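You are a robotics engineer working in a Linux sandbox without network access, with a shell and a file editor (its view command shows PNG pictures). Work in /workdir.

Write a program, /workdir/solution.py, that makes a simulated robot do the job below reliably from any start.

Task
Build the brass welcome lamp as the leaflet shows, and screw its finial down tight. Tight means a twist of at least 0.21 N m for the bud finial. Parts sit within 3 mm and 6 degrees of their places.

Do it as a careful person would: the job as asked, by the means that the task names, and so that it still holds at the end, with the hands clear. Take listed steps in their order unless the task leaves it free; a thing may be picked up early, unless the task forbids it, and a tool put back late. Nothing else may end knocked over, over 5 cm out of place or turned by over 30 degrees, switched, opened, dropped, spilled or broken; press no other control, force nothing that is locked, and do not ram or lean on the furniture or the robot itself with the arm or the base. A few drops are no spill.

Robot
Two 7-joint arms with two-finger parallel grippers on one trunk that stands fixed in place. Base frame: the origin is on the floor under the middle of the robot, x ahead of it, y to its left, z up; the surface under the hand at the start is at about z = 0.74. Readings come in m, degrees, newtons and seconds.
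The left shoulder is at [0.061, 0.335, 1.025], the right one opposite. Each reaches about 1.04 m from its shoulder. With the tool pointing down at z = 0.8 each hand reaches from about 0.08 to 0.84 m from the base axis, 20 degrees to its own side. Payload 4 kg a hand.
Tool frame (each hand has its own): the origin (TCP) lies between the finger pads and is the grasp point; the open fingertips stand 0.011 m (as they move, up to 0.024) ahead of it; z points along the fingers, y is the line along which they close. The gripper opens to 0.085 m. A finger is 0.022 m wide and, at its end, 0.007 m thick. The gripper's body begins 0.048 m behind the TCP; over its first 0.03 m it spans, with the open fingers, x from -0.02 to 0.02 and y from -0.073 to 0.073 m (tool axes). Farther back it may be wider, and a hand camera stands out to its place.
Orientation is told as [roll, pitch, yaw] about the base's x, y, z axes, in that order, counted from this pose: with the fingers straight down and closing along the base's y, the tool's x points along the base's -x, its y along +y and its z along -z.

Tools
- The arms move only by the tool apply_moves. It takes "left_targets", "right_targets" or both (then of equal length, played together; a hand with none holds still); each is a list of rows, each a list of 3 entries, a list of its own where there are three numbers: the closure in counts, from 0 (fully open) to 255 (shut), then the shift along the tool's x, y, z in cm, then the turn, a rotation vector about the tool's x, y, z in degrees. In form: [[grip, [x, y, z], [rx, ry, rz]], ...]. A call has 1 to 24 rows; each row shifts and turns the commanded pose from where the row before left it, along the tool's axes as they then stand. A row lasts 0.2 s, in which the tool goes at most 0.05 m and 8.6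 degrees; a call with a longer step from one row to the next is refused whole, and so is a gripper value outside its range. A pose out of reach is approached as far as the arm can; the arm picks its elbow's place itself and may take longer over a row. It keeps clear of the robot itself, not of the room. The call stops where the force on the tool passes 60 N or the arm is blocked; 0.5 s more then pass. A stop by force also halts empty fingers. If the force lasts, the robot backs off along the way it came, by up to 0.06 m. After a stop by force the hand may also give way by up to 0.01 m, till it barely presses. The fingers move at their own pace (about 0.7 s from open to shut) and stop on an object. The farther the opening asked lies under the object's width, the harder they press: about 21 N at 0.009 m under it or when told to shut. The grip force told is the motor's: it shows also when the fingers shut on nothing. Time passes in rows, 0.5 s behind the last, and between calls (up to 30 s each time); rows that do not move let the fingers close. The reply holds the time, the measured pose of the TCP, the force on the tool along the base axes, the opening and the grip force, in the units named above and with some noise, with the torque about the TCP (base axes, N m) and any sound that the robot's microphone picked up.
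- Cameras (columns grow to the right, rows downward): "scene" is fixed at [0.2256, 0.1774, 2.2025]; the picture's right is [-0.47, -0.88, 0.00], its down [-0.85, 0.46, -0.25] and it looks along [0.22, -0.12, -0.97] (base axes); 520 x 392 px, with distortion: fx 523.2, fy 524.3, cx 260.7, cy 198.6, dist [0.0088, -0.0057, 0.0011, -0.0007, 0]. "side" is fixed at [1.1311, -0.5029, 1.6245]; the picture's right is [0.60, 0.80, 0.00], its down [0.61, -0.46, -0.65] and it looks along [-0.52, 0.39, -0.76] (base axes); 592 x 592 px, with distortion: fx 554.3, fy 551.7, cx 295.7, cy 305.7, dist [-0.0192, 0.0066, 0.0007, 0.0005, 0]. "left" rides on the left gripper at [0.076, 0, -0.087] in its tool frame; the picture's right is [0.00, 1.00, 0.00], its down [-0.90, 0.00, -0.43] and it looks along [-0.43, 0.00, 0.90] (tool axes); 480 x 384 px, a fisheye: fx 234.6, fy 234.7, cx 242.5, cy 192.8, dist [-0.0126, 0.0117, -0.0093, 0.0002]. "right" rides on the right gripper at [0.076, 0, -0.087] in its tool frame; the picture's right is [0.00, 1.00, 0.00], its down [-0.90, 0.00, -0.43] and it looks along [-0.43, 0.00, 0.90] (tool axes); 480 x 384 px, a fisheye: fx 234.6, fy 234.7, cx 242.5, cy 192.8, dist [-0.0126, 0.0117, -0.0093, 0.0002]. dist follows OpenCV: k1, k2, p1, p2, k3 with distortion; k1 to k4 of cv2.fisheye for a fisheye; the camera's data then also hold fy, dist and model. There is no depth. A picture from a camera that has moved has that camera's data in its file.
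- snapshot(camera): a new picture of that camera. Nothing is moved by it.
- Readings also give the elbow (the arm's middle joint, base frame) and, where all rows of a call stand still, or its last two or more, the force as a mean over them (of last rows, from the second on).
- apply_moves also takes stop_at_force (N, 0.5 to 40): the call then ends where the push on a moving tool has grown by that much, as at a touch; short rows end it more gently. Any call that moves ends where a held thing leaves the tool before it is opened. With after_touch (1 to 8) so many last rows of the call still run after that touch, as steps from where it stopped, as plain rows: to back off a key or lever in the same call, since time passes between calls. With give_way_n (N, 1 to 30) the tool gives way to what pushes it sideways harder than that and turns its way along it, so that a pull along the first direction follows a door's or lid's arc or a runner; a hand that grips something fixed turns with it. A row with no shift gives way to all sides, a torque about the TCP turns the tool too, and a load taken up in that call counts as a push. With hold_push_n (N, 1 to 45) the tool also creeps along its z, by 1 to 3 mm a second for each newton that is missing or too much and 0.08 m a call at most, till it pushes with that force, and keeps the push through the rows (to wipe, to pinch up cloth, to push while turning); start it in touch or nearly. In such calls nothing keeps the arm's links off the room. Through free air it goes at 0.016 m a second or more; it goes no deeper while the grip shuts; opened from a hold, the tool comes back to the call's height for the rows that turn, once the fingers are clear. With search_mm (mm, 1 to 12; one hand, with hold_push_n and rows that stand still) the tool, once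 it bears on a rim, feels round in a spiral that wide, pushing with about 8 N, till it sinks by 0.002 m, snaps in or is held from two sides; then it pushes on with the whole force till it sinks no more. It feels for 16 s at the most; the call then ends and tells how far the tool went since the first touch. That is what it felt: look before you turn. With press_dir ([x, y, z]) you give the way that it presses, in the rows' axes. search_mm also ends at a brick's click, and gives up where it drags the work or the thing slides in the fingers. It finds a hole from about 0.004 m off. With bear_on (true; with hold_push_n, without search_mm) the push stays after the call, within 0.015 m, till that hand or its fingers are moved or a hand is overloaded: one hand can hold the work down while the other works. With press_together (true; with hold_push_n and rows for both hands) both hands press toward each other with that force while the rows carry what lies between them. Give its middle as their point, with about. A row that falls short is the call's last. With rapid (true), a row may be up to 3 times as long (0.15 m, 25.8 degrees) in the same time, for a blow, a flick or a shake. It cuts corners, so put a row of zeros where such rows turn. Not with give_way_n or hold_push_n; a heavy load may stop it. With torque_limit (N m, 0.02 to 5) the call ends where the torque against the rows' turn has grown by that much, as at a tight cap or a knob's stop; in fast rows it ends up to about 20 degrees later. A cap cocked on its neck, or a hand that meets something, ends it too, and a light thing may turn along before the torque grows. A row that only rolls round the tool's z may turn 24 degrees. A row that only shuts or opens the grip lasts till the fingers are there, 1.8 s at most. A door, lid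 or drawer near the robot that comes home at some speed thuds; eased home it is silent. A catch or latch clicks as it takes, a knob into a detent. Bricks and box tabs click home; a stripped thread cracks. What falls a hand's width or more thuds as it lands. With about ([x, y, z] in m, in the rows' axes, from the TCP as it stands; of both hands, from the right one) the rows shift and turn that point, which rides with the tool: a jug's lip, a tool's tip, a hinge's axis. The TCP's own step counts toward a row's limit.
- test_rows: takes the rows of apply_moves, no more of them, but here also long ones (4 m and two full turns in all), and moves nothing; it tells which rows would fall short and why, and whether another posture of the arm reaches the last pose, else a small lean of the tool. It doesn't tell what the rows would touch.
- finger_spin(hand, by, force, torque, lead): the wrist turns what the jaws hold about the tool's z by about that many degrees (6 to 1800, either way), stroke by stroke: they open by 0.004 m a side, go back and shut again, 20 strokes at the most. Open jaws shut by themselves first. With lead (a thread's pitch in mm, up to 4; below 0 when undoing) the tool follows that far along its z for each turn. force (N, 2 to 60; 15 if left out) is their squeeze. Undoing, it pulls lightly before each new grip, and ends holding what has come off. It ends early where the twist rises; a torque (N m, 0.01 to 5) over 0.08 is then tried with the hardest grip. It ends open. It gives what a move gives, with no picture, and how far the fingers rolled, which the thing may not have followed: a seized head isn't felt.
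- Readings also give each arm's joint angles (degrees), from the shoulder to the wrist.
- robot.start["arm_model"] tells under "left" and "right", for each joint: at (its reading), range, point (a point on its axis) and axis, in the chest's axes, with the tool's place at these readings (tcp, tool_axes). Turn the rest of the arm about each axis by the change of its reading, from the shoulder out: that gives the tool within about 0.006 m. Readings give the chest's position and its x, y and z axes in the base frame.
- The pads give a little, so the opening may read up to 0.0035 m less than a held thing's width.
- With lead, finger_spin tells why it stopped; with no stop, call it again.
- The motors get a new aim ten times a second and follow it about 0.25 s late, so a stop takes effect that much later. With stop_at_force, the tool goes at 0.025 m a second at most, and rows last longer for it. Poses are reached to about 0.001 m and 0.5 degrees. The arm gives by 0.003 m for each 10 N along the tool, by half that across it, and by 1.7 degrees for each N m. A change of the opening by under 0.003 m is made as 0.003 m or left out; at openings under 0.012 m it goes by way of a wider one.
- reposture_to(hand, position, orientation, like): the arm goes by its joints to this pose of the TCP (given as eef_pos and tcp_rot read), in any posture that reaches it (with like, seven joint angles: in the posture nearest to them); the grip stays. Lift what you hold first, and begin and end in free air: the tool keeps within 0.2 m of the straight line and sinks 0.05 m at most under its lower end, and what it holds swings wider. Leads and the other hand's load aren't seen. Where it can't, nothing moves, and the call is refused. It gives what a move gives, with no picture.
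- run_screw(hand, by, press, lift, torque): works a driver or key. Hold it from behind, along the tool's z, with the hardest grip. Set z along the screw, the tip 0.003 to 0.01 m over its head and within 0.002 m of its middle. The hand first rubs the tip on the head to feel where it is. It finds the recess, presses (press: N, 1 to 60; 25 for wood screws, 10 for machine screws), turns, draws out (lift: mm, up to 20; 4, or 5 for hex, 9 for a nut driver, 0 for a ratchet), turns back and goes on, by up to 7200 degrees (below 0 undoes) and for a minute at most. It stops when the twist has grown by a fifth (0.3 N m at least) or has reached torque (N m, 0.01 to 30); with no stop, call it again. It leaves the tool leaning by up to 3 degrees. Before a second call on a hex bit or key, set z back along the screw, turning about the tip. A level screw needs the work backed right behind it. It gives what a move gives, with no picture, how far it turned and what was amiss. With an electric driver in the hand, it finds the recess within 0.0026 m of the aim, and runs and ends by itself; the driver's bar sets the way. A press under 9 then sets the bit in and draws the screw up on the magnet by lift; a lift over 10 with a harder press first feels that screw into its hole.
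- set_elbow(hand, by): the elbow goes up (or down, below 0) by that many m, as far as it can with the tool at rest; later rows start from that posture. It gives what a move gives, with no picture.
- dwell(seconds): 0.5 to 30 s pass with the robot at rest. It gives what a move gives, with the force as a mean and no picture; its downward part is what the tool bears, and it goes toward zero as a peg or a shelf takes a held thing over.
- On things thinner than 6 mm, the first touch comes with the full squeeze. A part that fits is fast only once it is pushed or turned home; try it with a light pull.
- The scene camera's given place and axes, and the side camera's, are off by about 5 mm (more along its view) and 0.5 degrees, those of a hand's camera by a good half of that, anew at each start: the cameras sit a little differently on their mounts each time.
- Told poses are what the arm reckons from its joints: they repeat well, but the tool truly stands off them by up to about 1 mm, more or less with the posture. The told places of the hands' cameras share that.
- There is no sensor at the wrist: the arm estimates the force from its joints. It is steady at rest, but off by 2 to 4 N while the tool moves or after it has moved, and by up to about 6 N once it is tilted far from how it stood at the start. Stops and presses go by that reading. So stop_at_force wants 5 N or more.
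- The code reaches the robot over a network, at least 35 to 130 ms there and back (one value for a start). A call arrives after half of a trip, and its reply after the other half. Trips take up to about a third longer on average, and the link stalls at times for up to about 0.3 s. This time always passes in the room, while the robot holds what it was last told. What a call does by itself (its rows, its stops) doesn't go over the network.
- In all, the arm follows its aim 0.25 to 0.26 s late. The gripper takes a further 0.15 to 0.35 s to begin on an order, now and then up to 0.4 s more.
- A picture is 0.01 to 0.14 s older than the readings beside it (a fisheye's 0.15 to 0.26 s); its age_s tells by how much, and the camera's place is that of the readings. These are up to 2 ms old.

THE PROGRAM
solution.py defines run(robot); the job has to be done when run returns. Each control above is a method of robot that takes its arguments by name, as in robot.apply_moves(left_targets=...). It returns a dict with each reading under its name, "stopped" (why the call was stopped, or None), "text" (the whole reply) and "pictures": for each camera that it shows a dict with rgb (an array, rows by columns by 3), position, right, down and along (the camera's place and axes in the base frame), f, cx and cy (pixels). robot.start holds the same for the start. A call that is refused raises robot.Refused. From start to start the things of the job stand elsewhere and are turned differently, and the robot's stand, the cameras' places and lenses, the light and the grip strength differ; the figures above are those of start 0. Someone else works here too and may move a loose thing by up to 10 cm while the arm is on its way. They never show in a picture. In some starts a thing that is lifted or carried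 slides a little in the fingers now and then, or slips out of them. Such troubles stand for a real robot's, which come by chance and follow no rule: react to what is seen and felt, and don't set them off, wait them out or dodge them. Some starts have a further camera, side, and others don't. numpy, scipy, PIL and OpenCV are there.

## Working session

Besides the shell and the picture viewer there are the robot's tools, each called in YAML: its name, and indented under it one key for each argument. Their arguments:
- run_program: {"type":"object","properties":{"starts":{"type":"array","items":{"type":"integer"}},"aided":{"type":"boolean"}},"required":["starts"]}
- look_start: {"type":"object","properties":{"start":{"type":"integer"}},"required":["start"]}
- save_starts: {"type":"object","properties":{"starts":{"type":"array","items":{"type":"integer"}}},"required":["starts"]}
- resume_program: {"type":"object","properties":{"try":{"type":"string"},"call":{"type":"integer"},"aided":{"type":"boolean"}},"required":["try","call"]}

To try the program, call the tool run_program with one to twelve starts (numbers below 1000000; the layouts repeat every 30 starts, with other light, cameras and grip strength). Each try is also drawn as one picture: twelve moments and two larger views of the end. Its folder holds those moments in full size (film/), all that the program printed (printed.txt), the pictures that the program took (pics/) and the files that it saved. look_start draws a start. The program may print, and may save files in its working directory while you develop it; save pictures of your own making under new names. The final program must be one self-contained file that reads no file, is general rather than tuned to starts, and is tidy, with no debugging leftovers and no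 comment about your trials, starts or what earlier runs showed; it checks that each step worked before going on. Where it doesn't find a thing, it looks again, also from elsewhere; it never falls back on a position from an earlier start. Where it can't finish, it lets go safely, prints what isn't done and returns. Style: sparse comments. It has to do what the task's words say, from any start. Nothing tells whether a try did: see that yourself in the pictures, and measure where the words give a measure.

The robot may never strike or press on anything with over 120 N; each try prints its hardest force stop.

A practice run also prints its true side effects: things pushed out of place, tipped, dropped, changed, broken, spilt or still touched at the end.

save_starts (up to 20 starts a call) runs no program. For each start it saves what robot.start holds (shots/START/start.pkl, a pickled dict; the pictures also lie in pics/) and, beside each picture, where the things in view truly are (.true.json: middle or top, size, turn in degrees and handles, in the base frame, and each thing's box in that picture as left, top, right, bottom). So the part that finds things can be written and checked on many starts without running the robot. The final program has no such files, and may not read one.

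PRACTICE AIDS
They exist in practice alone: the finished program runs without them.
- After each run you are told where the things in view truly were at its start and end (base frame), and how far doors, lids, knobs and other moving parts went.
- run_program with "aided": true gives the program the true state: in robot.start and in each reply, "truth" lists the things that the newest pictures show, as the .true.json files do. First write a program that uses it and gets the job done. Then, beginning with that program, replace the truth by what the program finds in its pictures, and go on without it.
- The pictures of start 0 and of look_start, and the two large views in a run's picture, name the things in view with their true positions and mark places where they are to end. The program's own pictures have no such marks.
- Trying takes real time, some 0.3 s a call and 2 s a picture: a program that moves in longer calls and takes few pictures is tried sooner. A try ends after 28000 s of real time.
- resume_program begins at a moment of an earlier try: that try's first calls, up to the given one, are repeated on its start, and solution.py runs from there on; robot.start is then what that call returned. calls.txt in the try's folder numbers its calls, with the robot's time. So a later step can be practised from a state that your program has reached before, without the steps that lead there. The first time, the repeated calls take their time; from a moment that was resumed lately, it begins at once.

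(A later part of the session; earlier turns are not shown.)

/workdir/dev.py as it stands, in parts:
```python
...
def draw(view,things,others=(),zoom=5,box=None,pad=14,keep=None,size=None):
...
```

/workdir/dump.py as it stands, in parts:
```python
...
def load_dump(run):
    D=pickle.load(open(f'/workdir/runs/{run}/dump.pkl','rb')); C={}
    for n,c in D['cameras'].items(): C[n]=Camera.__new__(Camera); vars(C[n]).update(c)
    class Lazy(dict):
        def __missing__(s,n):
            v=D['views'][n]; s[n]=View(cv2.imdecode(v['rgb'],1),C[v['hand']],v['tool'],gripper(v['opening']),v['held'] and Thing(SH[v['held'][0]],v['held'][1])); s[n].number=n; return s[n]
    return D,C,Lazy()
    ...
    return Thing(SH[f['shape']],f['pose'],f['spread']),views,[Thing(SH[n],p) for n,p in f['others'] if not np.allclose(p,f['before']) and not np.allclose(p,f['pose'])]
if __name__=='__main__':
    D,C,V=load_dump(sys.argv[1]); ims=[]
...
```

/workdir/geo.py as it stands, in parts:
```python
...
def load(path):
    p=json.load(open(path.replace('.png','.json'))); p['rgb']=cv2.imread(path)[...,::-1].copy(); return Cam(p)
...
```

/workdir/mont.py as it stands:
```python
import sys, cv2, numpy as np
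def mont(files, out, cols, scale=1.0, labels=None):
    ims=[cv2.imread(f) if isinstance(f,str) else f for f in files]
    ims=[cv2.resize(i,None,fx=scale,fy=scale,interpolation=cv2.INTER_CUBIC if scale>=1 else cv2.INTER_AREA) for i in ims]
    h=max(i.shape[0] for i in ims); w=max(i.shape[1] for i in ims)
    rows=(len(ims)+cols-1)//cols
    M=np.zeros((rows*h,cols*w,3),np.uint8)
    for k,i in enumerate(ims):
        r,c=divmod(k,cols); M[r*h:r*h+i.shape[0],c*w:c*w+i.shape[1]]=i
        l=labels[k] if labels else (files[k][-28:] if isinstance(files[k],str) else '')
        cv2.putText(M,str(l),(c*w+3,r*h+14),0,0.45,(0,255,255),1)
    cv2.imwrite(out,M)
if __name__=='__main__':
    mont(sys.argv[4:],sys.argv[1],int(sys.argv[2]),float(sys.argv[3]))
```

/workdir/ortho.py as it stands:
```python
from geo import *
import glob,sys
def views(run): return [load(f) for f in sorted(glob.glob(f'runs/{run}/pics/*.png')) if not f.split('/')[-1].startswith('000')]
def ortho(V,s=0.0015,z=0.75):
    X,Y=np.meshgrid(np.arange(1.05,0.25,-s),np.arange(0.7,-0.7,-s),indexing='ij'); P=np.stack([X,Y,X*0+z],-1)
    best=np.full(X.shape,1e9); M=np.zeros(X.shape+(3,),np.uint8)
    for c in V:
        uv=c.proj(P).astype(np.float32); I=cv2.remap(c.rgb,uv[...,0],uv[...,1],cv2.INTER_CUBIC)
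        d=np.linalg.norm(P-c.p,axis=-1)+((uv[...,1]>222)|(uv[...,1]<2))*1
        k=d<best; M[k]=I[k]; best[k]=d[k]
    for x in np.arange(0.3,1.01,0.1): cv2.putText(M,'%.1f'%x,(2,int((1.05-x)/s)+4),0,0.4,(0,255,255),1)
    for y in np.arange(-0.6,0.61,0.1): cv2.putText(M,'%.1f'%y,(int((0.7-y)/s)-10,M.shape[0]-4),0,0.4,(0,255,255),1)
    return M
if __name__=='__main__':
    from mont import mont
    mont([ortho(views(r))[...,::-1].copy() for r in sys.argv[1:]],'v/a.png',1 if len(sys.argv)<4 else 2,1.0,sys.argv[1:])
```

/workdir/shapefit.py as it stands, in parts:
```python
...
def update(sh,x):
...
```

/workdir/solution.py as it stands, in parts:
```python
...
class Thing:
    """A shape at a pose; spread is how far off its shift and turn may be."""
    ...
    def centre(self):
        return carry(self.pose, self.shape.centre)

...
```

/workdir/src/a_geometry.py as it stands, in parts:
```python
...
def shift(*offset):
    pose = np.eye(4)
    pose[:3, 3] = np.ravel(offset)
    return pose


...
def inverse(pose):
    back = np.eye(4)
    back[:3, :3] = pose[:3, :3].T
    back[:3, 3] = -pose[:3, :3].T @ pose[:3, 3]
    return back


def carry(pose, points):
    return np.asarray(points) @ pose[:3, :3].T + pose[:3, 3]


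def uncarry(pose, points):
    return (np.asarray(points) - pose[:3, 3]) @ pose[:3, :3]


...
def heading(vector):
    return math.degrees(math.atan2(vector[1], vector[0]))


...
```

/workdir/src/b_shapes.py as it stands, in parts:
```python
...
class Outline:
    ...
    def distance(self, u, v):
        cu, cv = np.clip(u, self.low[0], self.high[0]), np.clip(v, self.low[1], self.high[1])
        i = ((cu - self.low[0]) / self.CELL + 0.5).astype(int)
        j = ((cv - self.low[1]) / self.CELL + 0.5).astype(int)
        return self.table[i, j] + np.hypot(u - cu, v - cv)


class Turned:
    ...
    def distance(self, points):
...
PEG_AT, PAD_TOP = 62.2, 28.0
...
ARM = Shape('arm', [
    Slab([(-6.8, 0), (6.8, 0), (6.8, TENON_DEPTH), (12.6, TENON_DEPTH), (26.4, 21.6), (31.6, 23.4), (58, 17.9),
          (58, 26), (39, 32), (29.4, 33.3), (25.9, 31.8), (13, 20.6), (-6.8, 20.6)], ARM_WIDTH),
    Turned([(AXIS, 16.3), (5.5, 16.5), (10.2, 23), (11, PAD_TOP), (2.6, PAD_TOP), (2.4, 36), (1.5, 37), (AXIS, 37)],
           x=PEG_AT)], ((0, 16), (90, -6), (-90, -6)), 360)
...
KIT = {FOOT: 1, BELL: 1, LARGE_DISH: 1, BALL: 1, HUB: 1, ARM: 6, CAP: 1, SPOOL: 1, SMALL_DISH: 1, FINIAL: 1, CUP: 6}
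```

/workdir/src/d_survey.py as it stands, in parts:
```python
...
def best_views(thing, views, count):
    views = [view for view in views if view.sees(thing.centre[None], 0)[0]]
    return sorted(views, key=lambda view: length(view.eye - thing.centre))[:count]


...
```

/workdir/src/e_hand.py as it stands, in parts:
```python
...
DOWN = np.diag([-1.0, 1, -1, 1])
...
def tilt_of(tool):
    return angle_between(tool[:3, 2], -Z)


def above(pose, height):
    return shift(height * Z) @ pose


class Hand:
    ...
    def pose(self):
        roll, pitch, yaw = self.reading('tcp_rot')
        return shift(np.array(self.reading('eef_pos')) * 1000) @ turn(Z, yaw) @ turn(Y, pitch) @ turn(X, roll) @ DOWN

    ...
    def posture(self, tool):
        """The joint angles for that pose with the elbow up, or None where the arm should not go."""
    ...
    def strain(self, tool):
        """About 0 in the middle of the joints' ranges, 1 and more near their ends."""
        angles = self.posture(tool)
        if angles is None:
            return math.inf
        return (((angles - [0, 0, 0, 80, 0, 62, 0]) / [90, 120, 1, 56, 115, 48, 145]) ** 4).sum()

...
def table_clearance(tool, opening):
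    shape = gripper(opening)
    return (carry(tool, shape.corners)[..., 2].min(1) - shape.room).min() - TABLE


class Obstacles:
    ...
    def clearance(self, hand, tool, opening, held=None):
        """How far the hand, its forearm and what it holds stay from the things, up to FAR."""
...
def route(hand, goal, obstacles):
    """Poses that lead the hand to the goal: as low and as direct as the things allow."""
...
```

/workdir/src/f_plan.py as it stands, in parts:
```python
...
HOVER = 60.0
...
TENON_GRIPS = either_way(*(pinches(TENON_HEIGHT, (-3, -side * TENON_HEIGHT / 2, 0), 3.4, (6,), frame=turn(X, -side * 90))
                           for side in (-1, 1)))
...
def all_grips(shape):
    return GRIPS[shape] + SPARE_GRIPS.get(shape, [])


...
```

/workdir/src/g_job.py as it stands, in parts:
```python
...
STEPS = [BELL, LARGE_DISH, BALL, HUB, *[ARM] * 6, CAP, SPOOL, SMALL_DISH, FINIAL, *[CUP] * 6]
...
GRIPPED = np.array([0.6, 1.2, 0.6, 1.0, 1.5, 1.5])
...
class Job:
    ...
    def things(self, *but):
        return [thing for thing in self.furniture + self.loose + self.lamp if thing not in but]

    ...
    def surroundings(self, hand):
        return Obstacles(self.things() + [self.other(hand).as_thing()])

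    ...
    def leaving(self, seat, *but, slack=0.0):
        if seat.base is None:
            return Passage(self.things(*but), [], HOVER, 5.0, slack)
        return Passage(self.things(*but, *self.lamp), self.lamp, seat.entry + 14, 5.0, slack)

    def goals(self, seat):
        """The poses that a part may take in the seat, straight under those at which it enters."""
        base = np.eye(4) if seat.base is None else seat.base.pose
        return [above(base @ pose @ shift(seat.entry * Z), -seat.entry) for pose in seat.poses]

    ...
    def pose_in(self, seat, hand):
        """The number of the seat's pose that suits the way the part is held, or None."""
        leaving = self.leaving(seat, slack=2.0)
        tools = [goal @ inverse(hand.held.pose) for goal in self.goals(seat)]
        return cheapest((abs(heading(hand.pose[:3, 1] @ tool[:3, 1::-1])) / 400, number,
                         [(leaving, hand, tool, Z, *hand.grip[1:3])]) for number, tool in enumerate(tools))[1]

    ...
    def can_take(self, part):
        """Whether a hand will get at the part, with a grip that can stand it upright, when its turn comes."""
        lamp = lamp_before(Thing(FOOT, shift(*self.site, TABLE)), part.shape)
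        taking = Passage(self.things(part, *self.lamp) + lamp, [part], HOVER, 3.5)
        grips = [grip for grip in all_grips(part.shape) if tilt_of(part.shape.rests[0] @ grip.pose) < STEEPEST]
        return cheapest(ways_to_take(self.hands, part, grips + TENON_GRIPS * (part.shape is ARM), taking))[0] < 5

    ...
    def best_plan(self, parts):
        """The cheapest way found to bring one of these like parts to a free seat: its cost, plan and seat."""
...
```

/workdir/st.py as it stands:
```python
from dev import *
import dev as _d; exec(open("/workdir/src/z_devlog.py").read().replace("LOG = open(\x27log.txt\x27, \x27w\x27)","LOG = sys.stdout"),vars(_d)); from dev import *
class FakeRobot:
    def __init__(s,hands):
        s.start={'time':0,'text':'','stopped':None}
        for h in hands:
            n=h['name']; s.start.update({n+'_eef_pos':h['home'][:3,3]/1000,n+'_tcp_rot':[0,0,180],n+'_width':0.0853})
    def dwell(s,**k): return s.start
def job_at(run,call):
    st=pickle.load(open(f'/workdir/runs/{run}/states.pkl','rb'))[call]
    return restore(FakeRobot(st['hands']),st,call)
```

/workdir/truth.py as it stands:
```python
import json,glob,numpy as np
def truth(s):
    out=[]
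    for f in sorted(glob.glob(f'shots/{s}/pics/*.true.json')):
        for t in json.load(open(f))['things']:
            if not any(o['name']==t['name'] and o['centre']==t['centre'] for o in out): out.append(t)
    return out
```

```bash
cd /workdir && ls runs/024*; cut -c1-500 runs/024*/printed.txt | head -30; grep -n "fing" runs/020_start5/log.txt | cut -c1-600 | head
```

```text
calls.txt
film
film.png
printed.txt
solution.py
+10 0.00/30.8 0.30/30.4 0.19/30.4 0.22/30.4 0.40/30.4 0.41/30.4 0.68/30.8 0.62/30.8 0.59/31.6 0.10/31.6 0.22/30.4 0.60/31.3 0.42/31.6 0.19/31.3 0.52/30.4 | open -0.05 spring -0.1
-10 -0.05/30.4 -0.73/30.4 -0.69/30.4 -0.60/30.4 -0.36/30.4 -0.31/30.4 -0.27/30.4 -0.15/30.4 -0.19/30.4 -0.08/30.4 -0.12/30.4 -0.14/30.4 0.02/30.4 -0.06/30.4 -0.14/30.4 -0.27/30.4 -0.04/30.4 0.01/30.4 -0.17/30.4 -0.04/30.4 -0.06/30.4 | open -0.04 spring 0.1
+10 -0.04/30.4 0.00/30.4 -0.09/30.4 -0.13/30.4 -0.16/30.4 -0.01/30.4 0.04/30.4 -0.19/30.4 0.03/30.4 -0.09/30.4 -0.04/30.4 -0.04/30.4 0.04/30.4 0.08/30.4 0.14/30.4 0.22/29.9 0.51/29.9 0.41/29.9 0.62/30.4 0.72/30.4 0.86/30.8 | open -0.04 spring -2.0
933: .820 l fing 0 {'by': 720, 'force': 20, 'torque': 0.252, 'lead': 1.0} t1131 [ 555.4  -12.8 1002.1] F [0.5 1.  0.1] w47.9 M [0.07, -0.03, -0.03] q [-23  47 -33  48  24  90 118] [-35  44   0  49   0  87 130]  fingers rolled: 720.0 | strokes: 5
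935: .821 l fing 0 {'by': 720, 'force': 20, 'torque': 0.252, 'lead': 1.0} t1192 [ 555.2  -12.2 1000.4] F [ 0.8  1.  -0.8] w48.5 M [-0.15, 0.14, -0.15] q [-23  46 -31  50  22  88 119] [-35  43   0  51   0  85 131]  fingers rolled: 720.0 | strokes: 5
937: .822 l fing 0 {'by': 720, 'force': 20, 'torque': 0.252, 'lead': 1.0} t1253 [555.6 -12.3 999. ] F [-0.3 -0.3  0.4] w47.9 M [0.18, -0.04, -0.03] q [-22  46 -31  51  22  87 119] [-34  43   0  52   0  84 131]  fingers rolled: 720.0 | strokes: 5
939: .823 l fing 0 {'by': 720, 'force': 20, 'torque': 0.252, 'lead': 1.0} t1266 [555.7 -12.4 999.3] F [ 1.  -1.1 -0.1] w47.9 M [0.26, 0.02, -0.09] q [-22  46 -33  51  23  87 128] [-35  43   0  52   0  85 141] the twist at the wrist rose to the torque asked for fingers rolled: 2.0 | strokes: 2 | stopped: the twist at the wrist rose to the torque asked for
961: .843 l fing 0 {'by': 720, 'force': 20, 'torque': 0.252, 'lead': 1.0} t1300 [555.7 -13.  999.7] F [ 1.4  0.3 -0.5] w47.3 M [0.19, 0.27, -0.13] q [-47  44  33  52 -23  88  28] [-34  43   0  52  -1  85  15] the twist at the wrist rose to the torque asked for fingers rolled: 1.0 | strokes: 2 | stopped: the twist at the wrist rose to the torque asked for
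983: .863 l fing 0 {'by': 720, 'force': 20, 'torque': 0.252, 'lead': 1.0} t1333 [ 555.5  -12.6 1000.6] F [ 1.2 -1.4  0.1] w45.6 M [0.45, 0.19, -0.03] q [-49  46  38  52 -27  89   6] [-34  43   0  51  -1  85  -8] the twist at the wrist rose to the torque asked for fingers rolled: 1.0 | strokes: 2 | stopped: the twist at the wrist rose to the torque asked for
```

```bash
cd /workdir && for r in 3 5 6 2; do echo == $r; grep -B3 "no free way" runs/020_start$r/log.txt | cut -c1-230 | head -16; done
```

```text
== 3
fit 76 check_hold arm score 0.84 at [-16.2   0.2  41.2] moved [-0.3  0.3 -0.4 -0.1 -0.5 -0.1] doubt [0.56, 0.62, 1.15]
fit 77 check_hold arm score 0.84 at [-16.1   0.1  41.3] moved [-0.2  0.2 -0.2  0.  -0.3 -0.1] doubt [0.3, 0.34, 0.51]
fit 78 check_hold arm score 0.83 at [-16.2   0.2  41.3] moved [-0.1  0.1 -0.1 -0.  -0.1 -0. ] doubt [0.3, 0.34, 0.51]
SETBACK no free way for the right hand
--
fit 88 check_hold arm score 0.80 at [-16.5  -0.   41.8] moved [-0.2 -0.2  0.2 -0.4 -0.5 -0.1] doubt [0.57, 0.66, 1.18]
fit 89 check_hold arm score 0.81 at [-16.3  -0.5  41.5] moved [ 0.  -0.7 -0.   0.  -0.2  0.1] doubt [0.31, 0.32, 0.52]
fit 90 check_hold arm score 0.79 at [-16.3  -0.6  41.5] moved [-0.  -0.2  0.   0.1 -0.1  0.1] doubt [0.32, 0.26, 0.53]
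SETBACK no free way for the right hand
== 5
PLACED finial [ 0.5 -0.6 -0.4  0.4  0.1 -0. ]
STEP oil cup call 889 cpu 51 clock 904
ADD oil cup [ 504.3 -146.7  752.7] left [38.  52.   0.1] cost 0.55 way [0. 0. 1.]
SETBACK no free way for the left hand
--
fit 191 check_hold oil cup score 0.61 at [-5.8  0.1 36.1] moved [ 1.4  0.2 -1.1 -0.3  2.1 -0.1] doubt [1.26, 0.45, 1.33]
fit 192 check_hold oil cup score 0.60 at [-7.3  0.1 37.1] moved [-0.1  0.2 -0.1 -0.  -0.  -0. ] doubt [0.4, 0.35, 0.48]
fit 193 check_hold oil cup score 0.60 at [-7.4  0.1 37. ] moved [-0.  0. -0. -0.  0. -0.] doubt [0.4, 0.34, 0.48]
SETBACK no free way for the left hand
--
ADD oil cup [ 503.3 -146.4  752.8] left [38.  52.   0.1] cost 0.54 way [0. 0. 1.]
 .1033 r appl 14  t1585 [ 379.4 -479.4 1109. ] F [2.2 0.1 0.7] w85.2 M [0.04, 0.27, -0.27]   
 .1034 r repo 0  t1586 [ 380.5 -480.  1110.2] F [2.3 0.  0.7] w85.2 M [-0.02, 0.33, -0.28]   
SETBACK no free way for the left hand
== 6
fit 69 check_hold arm score 0.86 at [-16.7   0.1  41.6] moved [-0.4 -0.2 -0.  -0.1 -0.5  0.1] doubt [0.58, 0.63, 1.11]
fit 70 check_hold arm score 0.85 at [-16.4   0.1  41.5] moved [-0.1 -0.2 -0.1 -0.  -0.2  0.1] doubt [0.31, 0.34, 0.5]
fit 71 check_hold arm score 0.85 at [-16.5   0.   41.4] moved [-0.1 -0.1 -0.  -0.  -0.1  0.1] doubt [0.31, 0.34, 0.5]
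SETBACK no free way for the right hand
--
fit 81 check_hold arm score 0.84 at [-16.5   0.2  41.5] moved [-0.5 -0.  -0.5 -0.2 -0.7 -0.1] doubt [0.58, 0.62, 1.1]
fit 82 check_hold arm score 0.83 at [-16.3   0.1  41.7] moved [-0.3 -0.1 -0.3 -0.  -0.3 -0. ] doubt [0.31, 0.34, 0.51]
fit 83 check_hold arm score 0.84 at [-16.4   0.1  41.6] moved [-0.1  0.  -0.1 -0.  -0.2 -0. ] doubt [0.31, 0.34, 0.5]
SETBACK no free way for the right hand
--
fit 93 check_hold arm score 0.82 at [-16.5   0.2  41.5] moved [-0.6 -0.1 -0.2 -0.3 -0.4  0. ] doubt [0.59, 0.64, 1.13]
fit 94 check_hold arm score 0.82 at [-16.1   0.   41.5] moved [-0.3 -0.3 -0.1 -0.1 -0.1  0.1] doubt [0.32, 0.34, 0.51]
fit 95 check_hold arm score 0.83 at [-16.3  -0.   41.4] moved [-0.1 -0.  -0.1 -0.  -0.1  0. ] doubt [0.31, 0.34, 0.5]
SETBACK no free way for the right hand
--
fit 105 check_hold arm score 0.84 at [-16.6   0.   41.5] moved [-0.4  0.3 -0.2  0.5 -0.5 -0.4] doubt [0.6, 0.47, 1.13]
== 2
fit 158 check_hold spool sleeve score 0.41 at [28.2 -0.3 53.4] moved [ 5.1  0.2 -1.1 -0.3  8.5  0.2] doubt [1.11, 0.38, 2.16]
fit 159 check_hold spool sleeve score 0.68 at [22.9 -0.5 54.3] moved [-0.2 -0.  -0.2  0.   0.1 -0. ] doubt [0.34, 0.29, 0.5]
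fit 160 check_hold spool sleeve score 0.69 at [22.8 -0.5 54.3] moved [-0.1 -0.  -0.   0.  -0.1 -0. ] doubt [0.34, 0.29, 0.5]
SETBACK no free way for the right hand
--
fit 263 check_hold oil cup score 0.60 at [10.2  0.2 36.5] moved [-1.3  0.1  1.3 -0.2 -0.5  0.1] doubt [1.49, 0.42, 2.07]
fit 264 check_hold oil cup score 0.57 at [11.4  0.  35.1] moved [-0.1 -0.1 -0.1 -0.  -0.   0. ] doubt [0.39, 0.41, 0.5]
fit 265 check_hold oil cup score 0.57 at [11.3 -0.  35.1] moved [-0.1 -0.  -0.   0.  -0.  -0. ] doubt [0.39, 0.41, 0.5]
SETBACK no free way for the left hand
```

```bash
cd /workdir && awk '/STEP arm call 421/,/SETBACK/' runs/020_start3/log.txt | cut -c1-200 | grep -v '^fit' ; awk '/STEP arm call 409/,/SETBACK/' runs/020_start6/log.txt | cut -c1-200 | grep -v '^fit' | tail -4;  awk '/STEP oil cup call 943/,/SETBACK/' runs/020_start5/log.txt | cut -c1-200 | grep -v '^fit' | tail -4; grep -B8 "STEP oil cup call 889" runs/020_start5/log.txt | cut -c1-200
```

```text
STEP arm call 421 cpu 67 clock 362
ADD arm [ 540.6 -471.2  751.5] right [ 6.6 19.6  0. ] cost 0.68 way [0. 0. 1.]
 .422 l appl 22  t624 [ 380.8  479.9 1109.5] F [ 0.8 -1.   0.2] w85.3 M [0.3, 0.15, 0.16]   
 .423 l repo 0  t625 [ 380.5  480.3 1109.8] F [ 0.2 -1.  -0.3] w85.3 M [0.33, 0.06, 0.03]   
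 .424 r appl 20  t629 [ 547.3 -464.7  837.7] F [-2.4  0.1  1. ] w19.1 M [0.02, -0.21, -0.11] q [-14  37 -16 100  37  44  84] [-24  36   0 100  24  40  95]  
 .425 r appl 1  t630 [ 547.8 -464.9  838.3] F [-2.  -0.2  1. ] w19.1 M [0.08, -0.12, -0.1] q [-14  37 -16 100  37  44  84] [-24  36   0 100  23  40  95]  
 .426 r appl 2  t631 [ 534.2 -450.   838. ] F [-0.2  0.5  2.1] w19.1 M [-0.1, 0.07, -0.02] q [-13  35 -16 104  37  42  83] [-23  35   0 104  24  37  95]  
 .427 r appl 1  t632 [ 534.2 -450.   838.1] F [0.  0.4 2.1] w19.1 M [-0.09, 0.09, -0.03] q [-13  35 -16 104  37  42  83] [-23  35   0 104  24  38  95]  
 .429 r appl 4  t633 [ 561.4 -479.5  838.1] F [-2.   1.4  2.1] w19.1 M [-0.15, -0.2, -0.18] q [-15  39 -17  97  36  46  84] [-25  38   0  96  23  42  95]  
 .430 r appl 1  t634 [ 561.3 -479.   838.2] F [-1.9  1.6  2.2] w19.1 M [-0.19, -0.17, -0.18] q [-15  39 -17  97  36  46  84] [-25  38   0  96  23  42  95]  
 .432 r appl 3  t635 [ 548.8 -463.9  839.1] F [-2.6  1.4  1.5] w19.1 M [-0.13, -0.2, -0.12] q [-14  37 -16 100  37  44  84] [-24  36   0 100  23  40  95]  
 .433 r appl 11 {'stop_at_force': 8} t638 [ 548.9 -462.9  784.7] F [-2.1  0.2  1.5] w19.1 M [-0.08, -0.08, -0.08] q [-16  43 -13 102  41  38  78] [-24  42   0 102  28  33  89]  
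 .434 r appl 4 {'stop_at_force': 6} t639 [ 548.5 -463.5  779.7] F [-2.   0.2  2.3] w19.1 M [-0.14, -0.02, -0.13] q [-16  43 -13 102  41  37  79] [-24  43   0 102  28  33  90]  
 .435 r appl 1  t640 [ 548.6 -463.6  780.1] F [-1.7  0.2  2.3] w19.1 M [-0.12, 0.03, -0.11] q [-16  43 -13 102  41  37  79] [-24  43   0 102  27  33  90]  
 .437 r appl 1  t641 [ 548.5 -464.3  778.6] F [-1.6  0.8  1.8] w19.1 M [-0.19, 0.04, -0.16] q [-16  43 -12 102  42  36  78] [-24  43   0 102  29  32  89]  
 .438 r appl 1  t642 [ 548.2 -463.4  778.3] F [-1.5  0.5  1.8] w19.1 M [-0.12, 0.04, -0.12] q [-16  43 -12 103  42  36  78] [-24  43   0 102  29  32  89]  
 .439 r appl 1  t643 [ 548.2 -463.4  778.5] F [-1.6  0.8  2.2] w7.2 M [-0.14, 0.03, -0.14] q [-16  43 -12 103  42  36  78] [-24  43   0 102  29  32  89]  
 .440 r appl 8  t645 [ 548.2 -463.6  839.8] F [-1.4 -0.3 -1.1] w7.2 M [0.09, -0.15, -0.02] q [-13  37 -17 100  37  44  84] [-24  36   0 100  23  40  95]  
 .441 r appl 1  t646 [ 548.2 -463.6  839.3] F [-1.5 -0.4 -0.8] w7.2 M [0.09, -0.18, -0.03] q [-13  37 -17 100  37  44  84] [-24  36   0 100  23  40  95]  
SETBACK no free way for the right hand
 .426 r appl 1  t621 [ 390.1 -497.4  778.6] F [ 0.8  0.6 -0.8] w6.7 M [-0.12, -0.15, -0.04]   
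 .427 r appl 8  t623 [ 389.7 -497.3  839. ] F [ 0.2  2.  -1.8] w6.7 M [-0.2, -0.13, 0.0]   
 .428 r appl 1  t624 [ 389.8 -497.3  838.6] F [ 0.3  2.3 -1.6] w6.7 M [-0.25, -0.11, 0.01]   
SETBACK no free way for the right hand
 .962 l appl 1  t1476 [ 606.6 -181.3  777.3] F [ 0.8 -1.1  0. ] w38.4 M [0.26, 0.18, 0.18]   
 .963 l appl 8  t1478 [ 606.9 -179.8  836.8] F [-0.3 -0.3  0.7] w38.4 M [0.19, 0.11, 0.0] q [-45  63 -13  45  30  62 -61] [-49  62   0  46  17  60 -56]  
 .964 l appl 1  t1478 [ 606.8 -180.   836.9] F [-0.3 -0.3  0.8] w38.4 M [0.19, 0.09, -0.01] q [-45  63 -13  45  30  62 -61] [-49  62   0  46  17  60 -56]  
SETBACK no free way for the left hand
TROUBLE the finial does not come tight
 .883 l appl 1  t1357 [555.8 -12.8 999.6] F [-1.4 -0.3  1.2] w46.4 M [0.12, -0.22, -0.07] q [-49  46  38  52 -26  89   5] [-34  43   0  51   0  86  -9]  
 .884 l appl 5  t1358 [ 555.2  -13.  1040.1] F [ 1.4 -1.9 -0.4] w46.4 M [0.53, 0.1, -0.04] q [-48  45  38  45 -26  96   4] [-35  43   0  44   0  93  -9]  
 .885 l appl 1  t1359 [ 555.3  -13.  1039.6] F [ 1.6 -2.1 -0.4] w46.4 M [0.58, 0.11, -0.05] q [-48  45  38  45 -26  96   4] [-35  43   0  44   0  93  -9]  
 .887 l appl 2  t1360 [ 555.5  -13.2 1059.3] F [-0.9 -0.7  0.6] w46.4 M [0.27, 0.0, -0.04] q [-47  45  37  41 -26  99   2] [-35  43   0  40   0  97  -9]  
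 .888 l appl 1  t1361 [ 555.4  -13.3 1059. ] F [-1.1 -0.5  0.5] w46.4 M [0.23, -0.02, -0.07] q [-46  45  37  41 -26 100   2] [-35  43   0  40   0  97  -9]  
fit 188 add finial score 0.62 at [556.1 -13.2 964.7] moved [ 0.4 -0.5 -0.4  0.4  0.1 -0. ] doubt [0.48, 0.35, 0.85]
PLACED finial [ 0.5 -0.6 -0.4  0.4  0.1 -0. ]
STEP oil cup call 889 cpu 51 clock 904
```

```bash
cd /workdir && cat dev.py && cat > t8.py <<'EOF'
from st import *
import time
class FH: pass
def put(hand, pose, opening):
    r = dict(hand.readings); n = hand.name
    R = Rotation.from_matrix((pose @ inverse(DOWN))[:3,:3]).as_euler('xyz', degrees=True)
    r.update({n+'_eef_pos': pose[:3,3]/1000, n+'_tcp_rot': R, n+'_width': opening/1000}); hand.readings = r
def case(run, call):
    job = job_at(run, call)
    shape = STEPS[len(job.lamp)-1]
    cost, plan, seat = job.best_plan([p for p in job.loose if p.shape is shape])
    hand, part, grip, way = plan
    tool = shift(way*HOVER) @ part.pose @ grip.pose
    job.loose.remove(part); put(hand, tool, grip.width); hand.held = Thing(shape, inverse(grip.pose), GRIPPED); hand.grip = grip
    number = job.pose_in(seat, hand)
    goal = above(job.goals(seat)[number] @ inverse(hand.held.pose), job.leaving(seat).distance)
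    return job, hand, goal
if __name__ == '__main__':
  for run, call in (('020_start3',421),('020_start6',409),('020_start5',943),('020_start2',833),('020_start2',1405)):
    job, hand, goal = case(run, call)
    ob = job.surroundings(hand)
    t=time.time(); r = route(hand, goal, ob)
    print(run, call, hand.posture(hand.pose).round(), hand.posture(goal).round(), 'clear', ob.clearance(hand, hand.pose, hand.opening, hand.held), ob.clearance(hand, goal, hand.opening, hand.held), r and len(r), time.time()-t, goal[:3,3], tilt_of(goal))
EOF
python3 t8.py
```

```text
import glob,json,os,sys,time,pickle
import numpy as np, cv2
for f in sorted(glob.glob('/workdir/src/[a-y]*.py')): exec(compile(open(f).read(),f,'exec'),globals())
from mont import mont
np.set_printoptions(precision=2,suppress=True,linewidth=200)
def pic(f):
    p=json.load(open(f.replace('.png','.json'))); p['rgb']=cv2.imread(f)[...,::-1].copy(); return p
def told_mount():
    T=shift(76,0,-87); a=math.radians(25.4); T[:3,:3]=np.array([[0,1,0],[-math.cos(a),0,-math.sin(a)],[-math.sin(a),0,math.cos(a)]]).T; return T
def camera_pose(p):
    pose = shift(np.array(p['position']) * 1000); l,_,r=np.linalg.svd(np.array([p['right'],p['down'],p['along']]).T); pose[:3,:3]=l@r; return pose
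def load_run(run,opening=85.3):
    M={}; V={}
    for f in sorted(glob.glob(f'/workdir/runs/{run}/pics/*.png')):
        n,h=os.path.basename(f)[:-4].split('_')
        if h in ('left','right') and int(n)>0:
            p=pic(f); tool=camera_pose(p)@inverse(told_mount())
            if h not in M: M[h]=Camera(p,tool)
            V[int(n)]=View(p['rgb'],M[h],tool,gripper(opening)); V[int(n)].name=f'{n}{h[0]}'
    for h in M: M[h].balance([v.rgb for v in V.values() if v.camera is M[h]])
    return M,V
def draw(view,things,others=(),zoom=5,box=None,pad=14,keep=None,size=None):
    E=[Edges(t,view,others,keep=keep) for t in things]
    for e in E: e.measure(2)
    px=np.concatenate([e.pixels for e in E]) if E else np.zeros((0,2))
    if box is None:
        if not len(px): return np.zeros((50,50,3),np.uint8)
        box=np.r_[px.min(0)-pad,px.max(0)+pad].astype(int).clip(0,[479,383,479,383])
    if size: zoom=min(size[0]/(box[2]-box[0]),size[1]/(box[3]-box[1]))
    im=view.rgb[box[1]:box[3],box[0]:box[2],::-1]; im=(255*(im/255.*1.15).clip(0,1)**0.85).astype(np.uint8)
    im=cv2.resize(im,None,fx=zoom,fy=zoom,interpolation=cv2.INTER_CUBIC)
    q=lambda p:tuple(((p-box[:2]+0.5)*zoom-0.5).round().astype(int).tolist())
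    for e in E:
        for p,n,o,w,ou in zip(e.pixels,e.normal,e.offset,e.weight,e.outer):
            if w>0: cv2.line(im,q(p),q(p+n*o),(0,0,255),1)
            cv2.circle(im,q(p),1,((255,255,0) if ou else (255,0,0)) if w>0 else (255,0,255),-1)
    return im
020_start3 421 [-24.  36.   0. 100.  23.  40.  95.] [32. 54.  0. 42. -0. 85. -9.] clear 14.0 8.845903396606445 None 0.3517892360687256 [615.   12.9 934.9] 0.06197505851824664
020_start6 409 [-22.  35.   0. 104.  -7.  57. -17.] [37. 55.  0. 38. -0. 87. -7.] clear 14.0 8.678277015686035 None 0.30292797088623047 [583.9  70.  933.9] 0.23716775624099748
020_start5 943 [-49.  63.   0.  44.  17.  61. -56.] [-17.  36.   0.  77. -21.  58.  68.] clear 11.149927723257534 14.0 None 0.15914201736450195 [600.4  70.8 952.3] 20.743468219773366
020_start2 833 [ 58.  55.   0.  62. -33.  74. -64.] [ 49.  37.   0.  61. -32.  77. -95.] clear 9.5839830043066 14.0 None 0.12357831001281738 [ 574.5   14.6 1048.3] 32.000192098481584
020_start2 1405 [-59.  53.   0.  72.  34.  67.  59.] [-10.  47.   0.  60. -33.  70. -89.] clear 14.0 14.0 None 0.11435079574584961 [659.9  59.8 953.4] 31.737269994978984
```

```bash
cd /workdir && cat > t9.py <<'EOF'
from st import *
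job = job_at('020_start0',124)
print(job.site, job.lamp[0].pose[:3,3], job.table)
for t in job.furniture+job.loose: print(t.shape.name, t.centre.round(), round(tilt_of(t.pose@DOWN)), round(heading(t.pose[:3,0])), t.shape in KIT and job.can_take(t))
EOF
python3 t9.py; grep -m3 "^survey" runs/020_start0/log.txt | cut -c1-1200 | tail -1; python3 - <<'EOF'
import json,glob
f=sorted(glob.glob('/workdir/shots/0/pics/*.true.json')); print(f)
for t in json.load(open(f[0])) if isinstance(json.load(open(f[0])),list) else json.load(open(f[0])).items(): print(str(t)[:260])
EOF
```

```text
[583.9 -16.4] [583.9 -16.4 740.1] [array([ 382., -621.]), array([1057.,  582.])]
leaflet [ 946. -103.  869.] 0 -2 False
rack [ 514. -311.  752.] 0 180 False
oil cup [799.  48. 753.] 0 0 True
oil cup [ 720. -309.  753.] 0 0 True
oil cup [ 796. -256.  753.] 0 0 True
oil cup [ 647. -312.  753.] 0 0 True
oil cup [ 637. -235.  753.] 0 0 True
small dish [680. 340. 750.] 0 0 True
hub [559. 363. 753.] 0 23 True
spool sleeve [784. 363. 763.] 0 0 True
oil cup [ 517. -146.  753.] 0 0 True
bell sleeve [717.   8. 757.] 0 0 True
large dish [655. 177. 749.] 0 -2 True
arm [ 690. -395.  751.] 16 -22 True
hub cap [450.  37. 747.] 0 0 True
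arm [ 446. -259.  751.] 16 179 True
arm [ 438. -356.  752.] 16 126 True
arm [ 708. -540.  751.] 16 80 True
finial [ 444. -106.  756.] 90 -133 True
arm [ 550. -518.  751.] 16 -99 True
arm [ 539. -323.  758.] 9 -75 False
ball sleeve [470. 178. 760.] 0 0 True
survey [('oil cup', 645, -312, 753, 1.08, 0), ('oil cup', 516, -146, 753, 1.07, 0), ('oil cup', 797, 48, 753, 1.07, 0), ('oil cup', 719, -308, 753, 1.06, 0), ('oil cup', 636, -234, 753, 1.05, 0), ('oil cup', 795, -256, 753, 1.04, 0), ('ball sleeve', 470, 178, 760, 0.86, 0), ('hub', 559, 363, 753, 0.82, 0), ('spool sleeve', 784, 363, 763, 0.79, 0), ('foot', 583, -17, 858, 0.78, 0), ('bell sleeve', 717, 8, 758, 0.76, 0), ('arm', 550, -518, 751, 0.71, 16), ('small dish', 679, 340, 750, 0.71, 0), ('arm', 691, -395, 751, 0.7, 16), ('finial', 445, -107, 756, 0.7, 90), ('arm', 438, -356, 751, 0.69, 16), ('arm', 446, -259, 753, 0.68, 20), ('arm', 708, -537, 751, 0.68, 16), ('hub cap', 450, 37, 747, 0.67, 0), ('large dish', 653, 177, 749, 0.62, 0), ('arm', 538, -323, 758, 0.53, 19)] [array([ 0. , -0.1, -4. , -0.3, -0.1,  0.2]), array([ 0.4, -1.3, -0.9, -0.3, -0.2, -0.4])] [array([ 382., -618.]), array([1057.,  582.])] [('leaflet', array([849. , -97.4]), -2), ('rack', array([ 518.6, -310.4]), 0)]
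['/workdir/shots/0/pics/000_left.true.json', '/workdir/shots/0/pics/000_right.true.json', '/workdir/shots/0/pics/000_scene.true.json', '/workdir/shots/0/pics/000_side.true.json']
('time_s', 0.0)
('things', [{'name': 'lamp foot', 'centre': [0.683, -0.118, 0.858], 'size': [0.132, 0.132, 0.236], 'yaw': 89.0, 'tilt': 0, 'foot_top_z': [0.74, 0.976], 'box': [122, 213, 176, 256]}, {'name': 'bell sleeve', 'centre': [0.716, 0.008, 0.758], 'size': [0.046, 0.044
```

View /workdir/start0/pics/000_side.png

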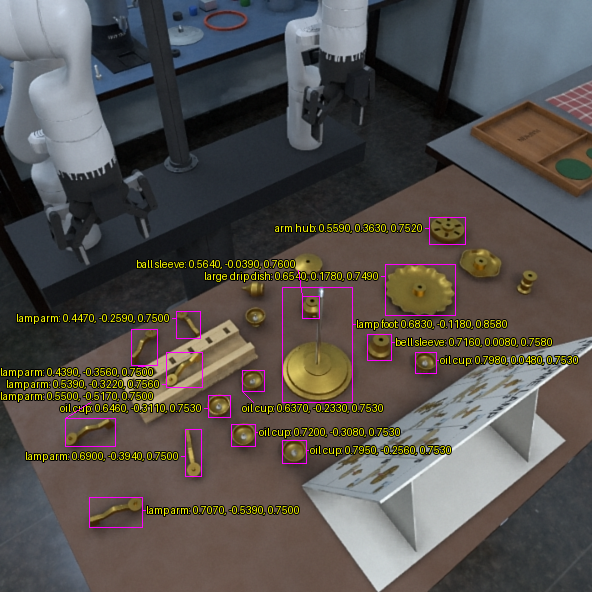

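```bash
cd /workdir && cat > t9.py <<'EOF'
from st import *
job = job_at('020_start0',124)
part=[p for p in job.loose if p.shape is ARM and not job.can_take(p)][0]
rack=job.furniture[1]
print('in rack frame', uncarry(rack.pose, carry(part.pose,[[0,0,0],[PEG_AT,0,16]])), rack.distance(carry(part.pose,ARM.skin)).min())
ob=Obstacles(job.things(part)); own=Obstacles([part])
for g in all_grips(ARM)+TENON_GRIPS:
    tool=part.pose@g.pose; h=job.hands[1]
    if h.posture(tool) is None: continue
    print(g.pose[:3,3].round(), 'tilt %.0f'%tilt_of(tool), 'strain %.1f'%h.strain(tool), 'clear shut %.1f open %.1f own %.1f table %.1f'%(ob.clearance(h,tool,g.width),ob.clearance(h,tool,g.opening),own.clearance(h,tool,g.opening),table_clearance(tool,g.width)))
EOF
python3 t9.py | head -50; cat dump.py | head -30
```

```text
in rack frame [[-14.4 -22.    5. ]
 [-32.2  39.4  11.6]] -8.75
[16.  0. 42.] tilt 9 strain 0.4 clear shut -1.5 open 2.8 own 6.4 table 17.2
[16.  0. 42.] tilt 9 strain 0.1 clear shut -1.5 open 2.8 own 6.4 table 17.2
[22.  0. 41.] tilt 25 strain 0.7 clear shut -2.7 open 2.8 own 6.4 table 14.5
[22.  0. 41.] tilt 25 strain 0.0 clear shut -2.7 open 2.8 own 6.4 table 14.5
[27.  0. 39.] tilt 39 strain 0.9 clear shut -3.0 open 2.8 own 6.4 table 12.6
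[27.  0. 39.] tilt 39 strain 0.1 clear shut -3.0 open 2.8 own 6.4 table 12.6
[20.  0. 44.] tilt 8 strain 0.2 clear shut -0.1 open 2.6 own 6.4 table 19.0
[20.  0. 44.] tilt 8 strain 0.2 clear shut -0.1 open 2.6 own 6.4 table 19.0
[25.  0. 45.] tilt 9 strain 0.4 clear shut 0.2 open 0.8 own 6.4 table 18.8
[25.  0. 45.] tilt 9 strain 0.1 clear shut 0.2 open 0.8 own 6.4 table 18.8
[30.  0. 44.] tilt 25 strain 0.7 clear shut -1.6 open 0.7 own 6.4 table 16.4
[30.  0. 44.] tilt 25 strain 0.0 clear shut -1.6 open 0.7 own 6.4 table 16.4
[34.  0. 42.] tilt 39 strain 0.9 clear shut -1.5 open 0.9 own 6.4 table 15.0
[34.  0. 42.] tilt 39 strain 0.1 clear shut -1.5 open 0.9 own 6.4 table 15.0
[37.  0. 40.] tilt 53 strain 1.1 clear shut -2.3 open 0.9 own 4.8 table 14.4
[37.  0. 40.] tilt 53 strain 0.2 clear shut -2.3 open 0.9 own 4.8 table 11.9
[ 3.  0. 33.] tilt 56 strain 0.1 clear shut -11.5 open -11.5 own 4.9 table 3.7
[ 3.  0. 33.] tilt 56 strain 1.3 clear shut -1.6 open 2.1 own 4.9 table 13.5
[ 7.  0. 38.] tilt 40 strain 0.1 clear shut -1.6 open 2.5 own 4.9 table 14.8
[ 7.  0. 38.] tilt 40 strain 0.9 clear shut -1.6 open 2.5 own 4.9 table 14.8
[11.  0. 42.] tilt 24 strain 0.1 clear shut -0.9 open 2.8 own 4.9 table 16.8
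[11.  0. 42.] tilt 24 strain 0.5 clear shut -0.9 open 2.8 own 4.9 table 16.8
[16.  0. 44.] tilt 8 strain 0.2 clear shut 0.4 open 2.7 own 4.9 table 19.4
[16.  0. 44.] tilt 8 strain 0.2 clear shut 0.4 open 2.7 own 4.9 table 19.4
[22.  0. 45.] tilt 9 strain 0.4 clear shut 0.5 open 0.5 own 4.9 table 19.3
[22.  0. 45.] tilt 9 strain 0.1 clear shut 0.5 open 0.5 own 4.9 table 19.3
[28.  0. 44.] tilt 25 strain 0.7 clear shut -0.5 open -0.1 own 4.9 table 16.6
[28.  0. 44.] tilt 25 strain 0.0 clear shut -0.5 open -0.1 own 4.9 table 16.6
[33.  0. 42.] tilt 41 strain 1.0 clear shut -2.1 open -0.1 own 4.9 table 14.7
[33.  0. 42.] tilt 41 strain 0.1 clear shut -2.1 open -0.1 own 4.9 table 14.7
[37.  0. 38.] tilt 56 strain 1.2 clear shut -3.7 open -0.1 own 1.4 table 13.5
[37.  0. 38.] tilt 56 strain 0.2 clear shut -3.7 open -0.1 own 1.4 table 1.4
[18.  0. 37.] tilt 56 strain 0.2 clear shut -6.5 open -6.5 own 4.9 table 5.0
[18.  0. 37.] tilt 56 strain 1.3 clear shut -1.7 open -0.8 own 4.9 table 14.8
[21.  0. 41.] tilt 40 strain 0.1 clear shut -1.8 open -0.8 own 4.9 table 15.9
[21.  0. 41.] tilt 40 strain 0.9 clear shut -1.8 open -0.8 own 4.9 table 15.9
[26.  0. 45.] tilt 24 strain 0.1 clear shut -0.1 open -0.1 own 4.9 table 17.8
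[26.  0. 45.] tilt 24 strain 0.5 clear shut -0.1 open -0.1 own 4.9 table 17.8
[31.  0. 47.] tilt 8 strain 0.2 clear shut 1.3 open 1.9 own 4.9 table 20.3
[31.  0. 47.] tilt 8 strain 0.2 clear shut 1.3 open 1.9 own 4.9 table 20.3
[36.  0. 48.] tilt 9 strain 0.4 clear shut 2.2 open 1.6 own 4.9 table 20.2
[36.  0. 48.] tilt 9 strain 0.1 clear shut 2.2 open 1.6 own 4.9 table 20.2
[41.  0. 47.] tilt 25 strain 0.7 clear shut 0.6 open 0.4 own 4.9 table 17.6
[41.  0. 47.] tilt 25 strain 0.0 clear shut 0.6 open 0.4 own 4.9 table 17.6
[46.  0. 45.] tilt 41 strain 1.0 clear shut -0.2 open -1.8 own 4.1 table 15.8
[46.  0. 45.] tilt 41 strain 0.1 clear shut -0.2 open -1.8 own 4.1 table 15.8
[51.  0. 41.] tilt 56 strain 1.3 clear shut -0.4 open -2.2 own 1.4 table 14.8
[51.  0. 41.] tilt 56 strain 0.3 clear shut -0.4 open -2.2 own 1.4 table 2.7
"""python3 dump.py RUN fit [fit...] : overlays of recorded fits -> v/d.png"""
from dev import *
SH={s.name:s for s in (*KIT,RACK,LEAFLET)}
Camera.size=np.array([480,384])
def load_dump(run):
    D=pickle.load(open(f'/workdir/runs/{run}/dump.pkl','rb')); C={}
    for n,c in D['cameras'].items(): C[n]=Camera.__new__(Camera); vars(C[n]).update(c)
    class Lazy(dict):
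        def __missing__(s,n):
            v=D['views'][n]; s[n]=View(cv2.imdecode(v['rgb'],1),C[v['hand']],v['tool'],gripper(v['opening']),v['held'] and Thing(SH[v['held'][0]],v['held'][1])); s[n].number=n; return s[n]
    return D,C,Lazy()
def get_fit(D,V,k):
    f=D['fits'][k]; views=[V[n].in_tool_frame() if f['local'] else V[n] for n in f['views']]
    return Thing(SH[f['shape']],f['pose'],f['spread']),views,[Thing(SH[n],p) for n,p in f['others'] if not np.allclose(p,f['before']) and not np.allclose(p,f['pose'])]
if __name__=='__main__':
    D,C,V=load_dump(sys.argv[1]); ims=[]
    for k in sys.argv[2:]:
        k,_,sel=k.partition(':'); t,views,others=get_fit(D,V,int(k))
        if sel: views=[views[int(c)] for c in sel]
        for v in views:
            im=draw(v,[t],others,size=(400,400)); cv2.putText(im,f'{k}/{v.number}',(3,14),0,0.5,(255,255,255),1); ims.append(im)
    mont(ims,'/workdir/v/d.png',min(3,len(ims)))
```

```bash
cd /workdir && cat >> t9.py <<'EOF'
import dump
D,C,V=dump.load_dump('020_start0')
nums=[n for n in sorted(D['views']) if n<124]
views=[V[n] for n in nums]
near=dump.best_views(rack,views,4)
ims=[]
for v in near:
    ims.append(dump.draw(v,[dump.Thing(dump.RACK,rack.pose),dump.Thing(dump.ARM,part.pose)],size=(640,480)))
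mont(ims,'/workdir/v/d.png',2)
EOF
python3 t9.py | tail -1
```

```text
[77.  0. 40.] tilt 56 strain 0.4 clear shut -3.7 open -3.6 own 5.0 table -2.7
```

View /workdir/v/d.png

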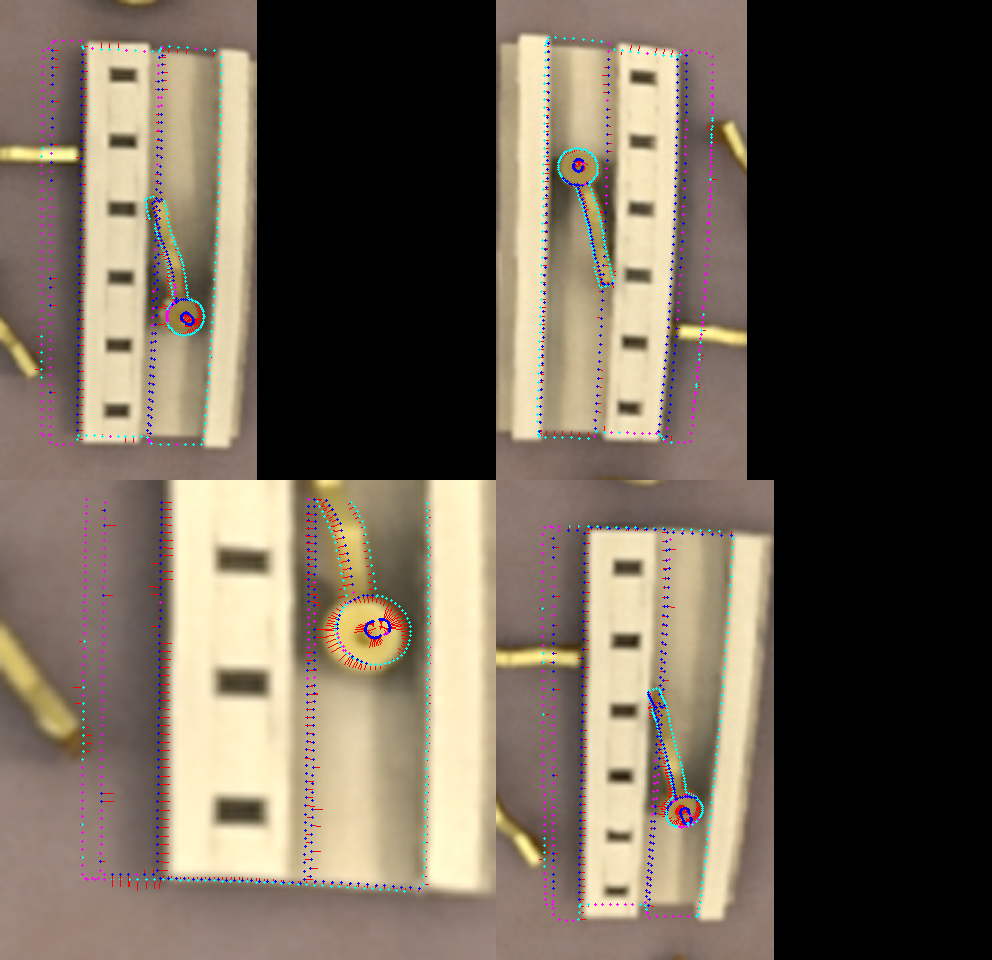

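```bash
cd /workdir && cat t2.py; ls runs; for r in runs/010* runs/011* runs/012*; do echo $r $(ls $r/pics | wc -l); done
```

```text
from devfit import *
from truth import truth
import ortho
def do(run,show=True):
    M,V=load_run(run); use_tcp(run,V); V=list(V.values()); t0=time.time()
    calibrate(V,[],(14,10,6,3,2,1.5)); m0=[step_between(m.told,m.pose,np.zeros(3)) for m in M.values()]
    low,high,F=find_furniture(V); t1=time.time()
    P=find_parts(V,low,high,F,KIT); t2=time.time()
    calibrate(V,[p for p in P if p.score>0.6],(2.5,1.5,1.5)); m1=[step_between(m.told,m.pose,np.zeros(3)) for m in M.values()]
    print(run,len(P),'t %.1f %.1f %.1f'%(t1-t0,t2-t1,time.time()-t2))
    print('  mount',*[m[:3].round(1) for m in m0],'->',*[m[:3].round(1) for m in m1],[(round(float(m.table_hue),3),round(float(m.saturation),2)) for m in M.values()])
    T=truth(int(run.split('start')[1])%30); bad=[]
    for t in T:
        p=min(P,key=lambda p:length(p.centre[:2]-np.array(t['centre'][:2])*1000)); d=p.centre-np.array(t['centre'])*1000
        if length(d)>3.0 or p.shape.name.split()[0] not in t['name']: bad.append((t['name'],t['tilt'],p.shape.name,d.round(1).tolist()))
    print('  bad',bad,'missing',[s.name for s in KIT if sum(p.shape is s for p in P)<KIT[s]],'low',[(p.shape.name,round(float(p.score),2)) for p in P if p.score<0.6],'odd',[p.shape.name for p in P if p.shape not in(ARM,FINIAL) and p.pose[2,2]<0.9])
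    return M,V,F,P
if __name__=='__main__':
    for r in sys.argv[1:]: M,V,F,P=do(r)
    mont([draw(v,P+F,P+F,2,np.array([0,0,480,300])) for v in (V[2],V[5],V[10],V[13])],'v/a.png',2)
003_start4
004_start0
005_start0
006_start0
007_start0
008_start4
009_start0
010_start0
011_start0
011_start1
011_start2
011_start3
011_start4
011_start5
011_start6
011_start7
011_start8
011_start9
012_start2
013_start1
014_start1
015_start1
015_start4
016_start1
017_start1
018_start1
019_start1
020_start0
020_start2
020_start3
020_start4
020_start5
020_start6
021_start5
022_start5
023_start5
024_start5
runs/010_start0 20
runs/011_start0 40
runs/011_start1 40
runs/011_start2 40
runs/011_start3 40
runs/011_start4 40
runs/011_start5 40
runs/011_start6 40
runs/011_start7 40
runs/011_start8 40
runs/011_start9 40
runs/012_start2 56
```

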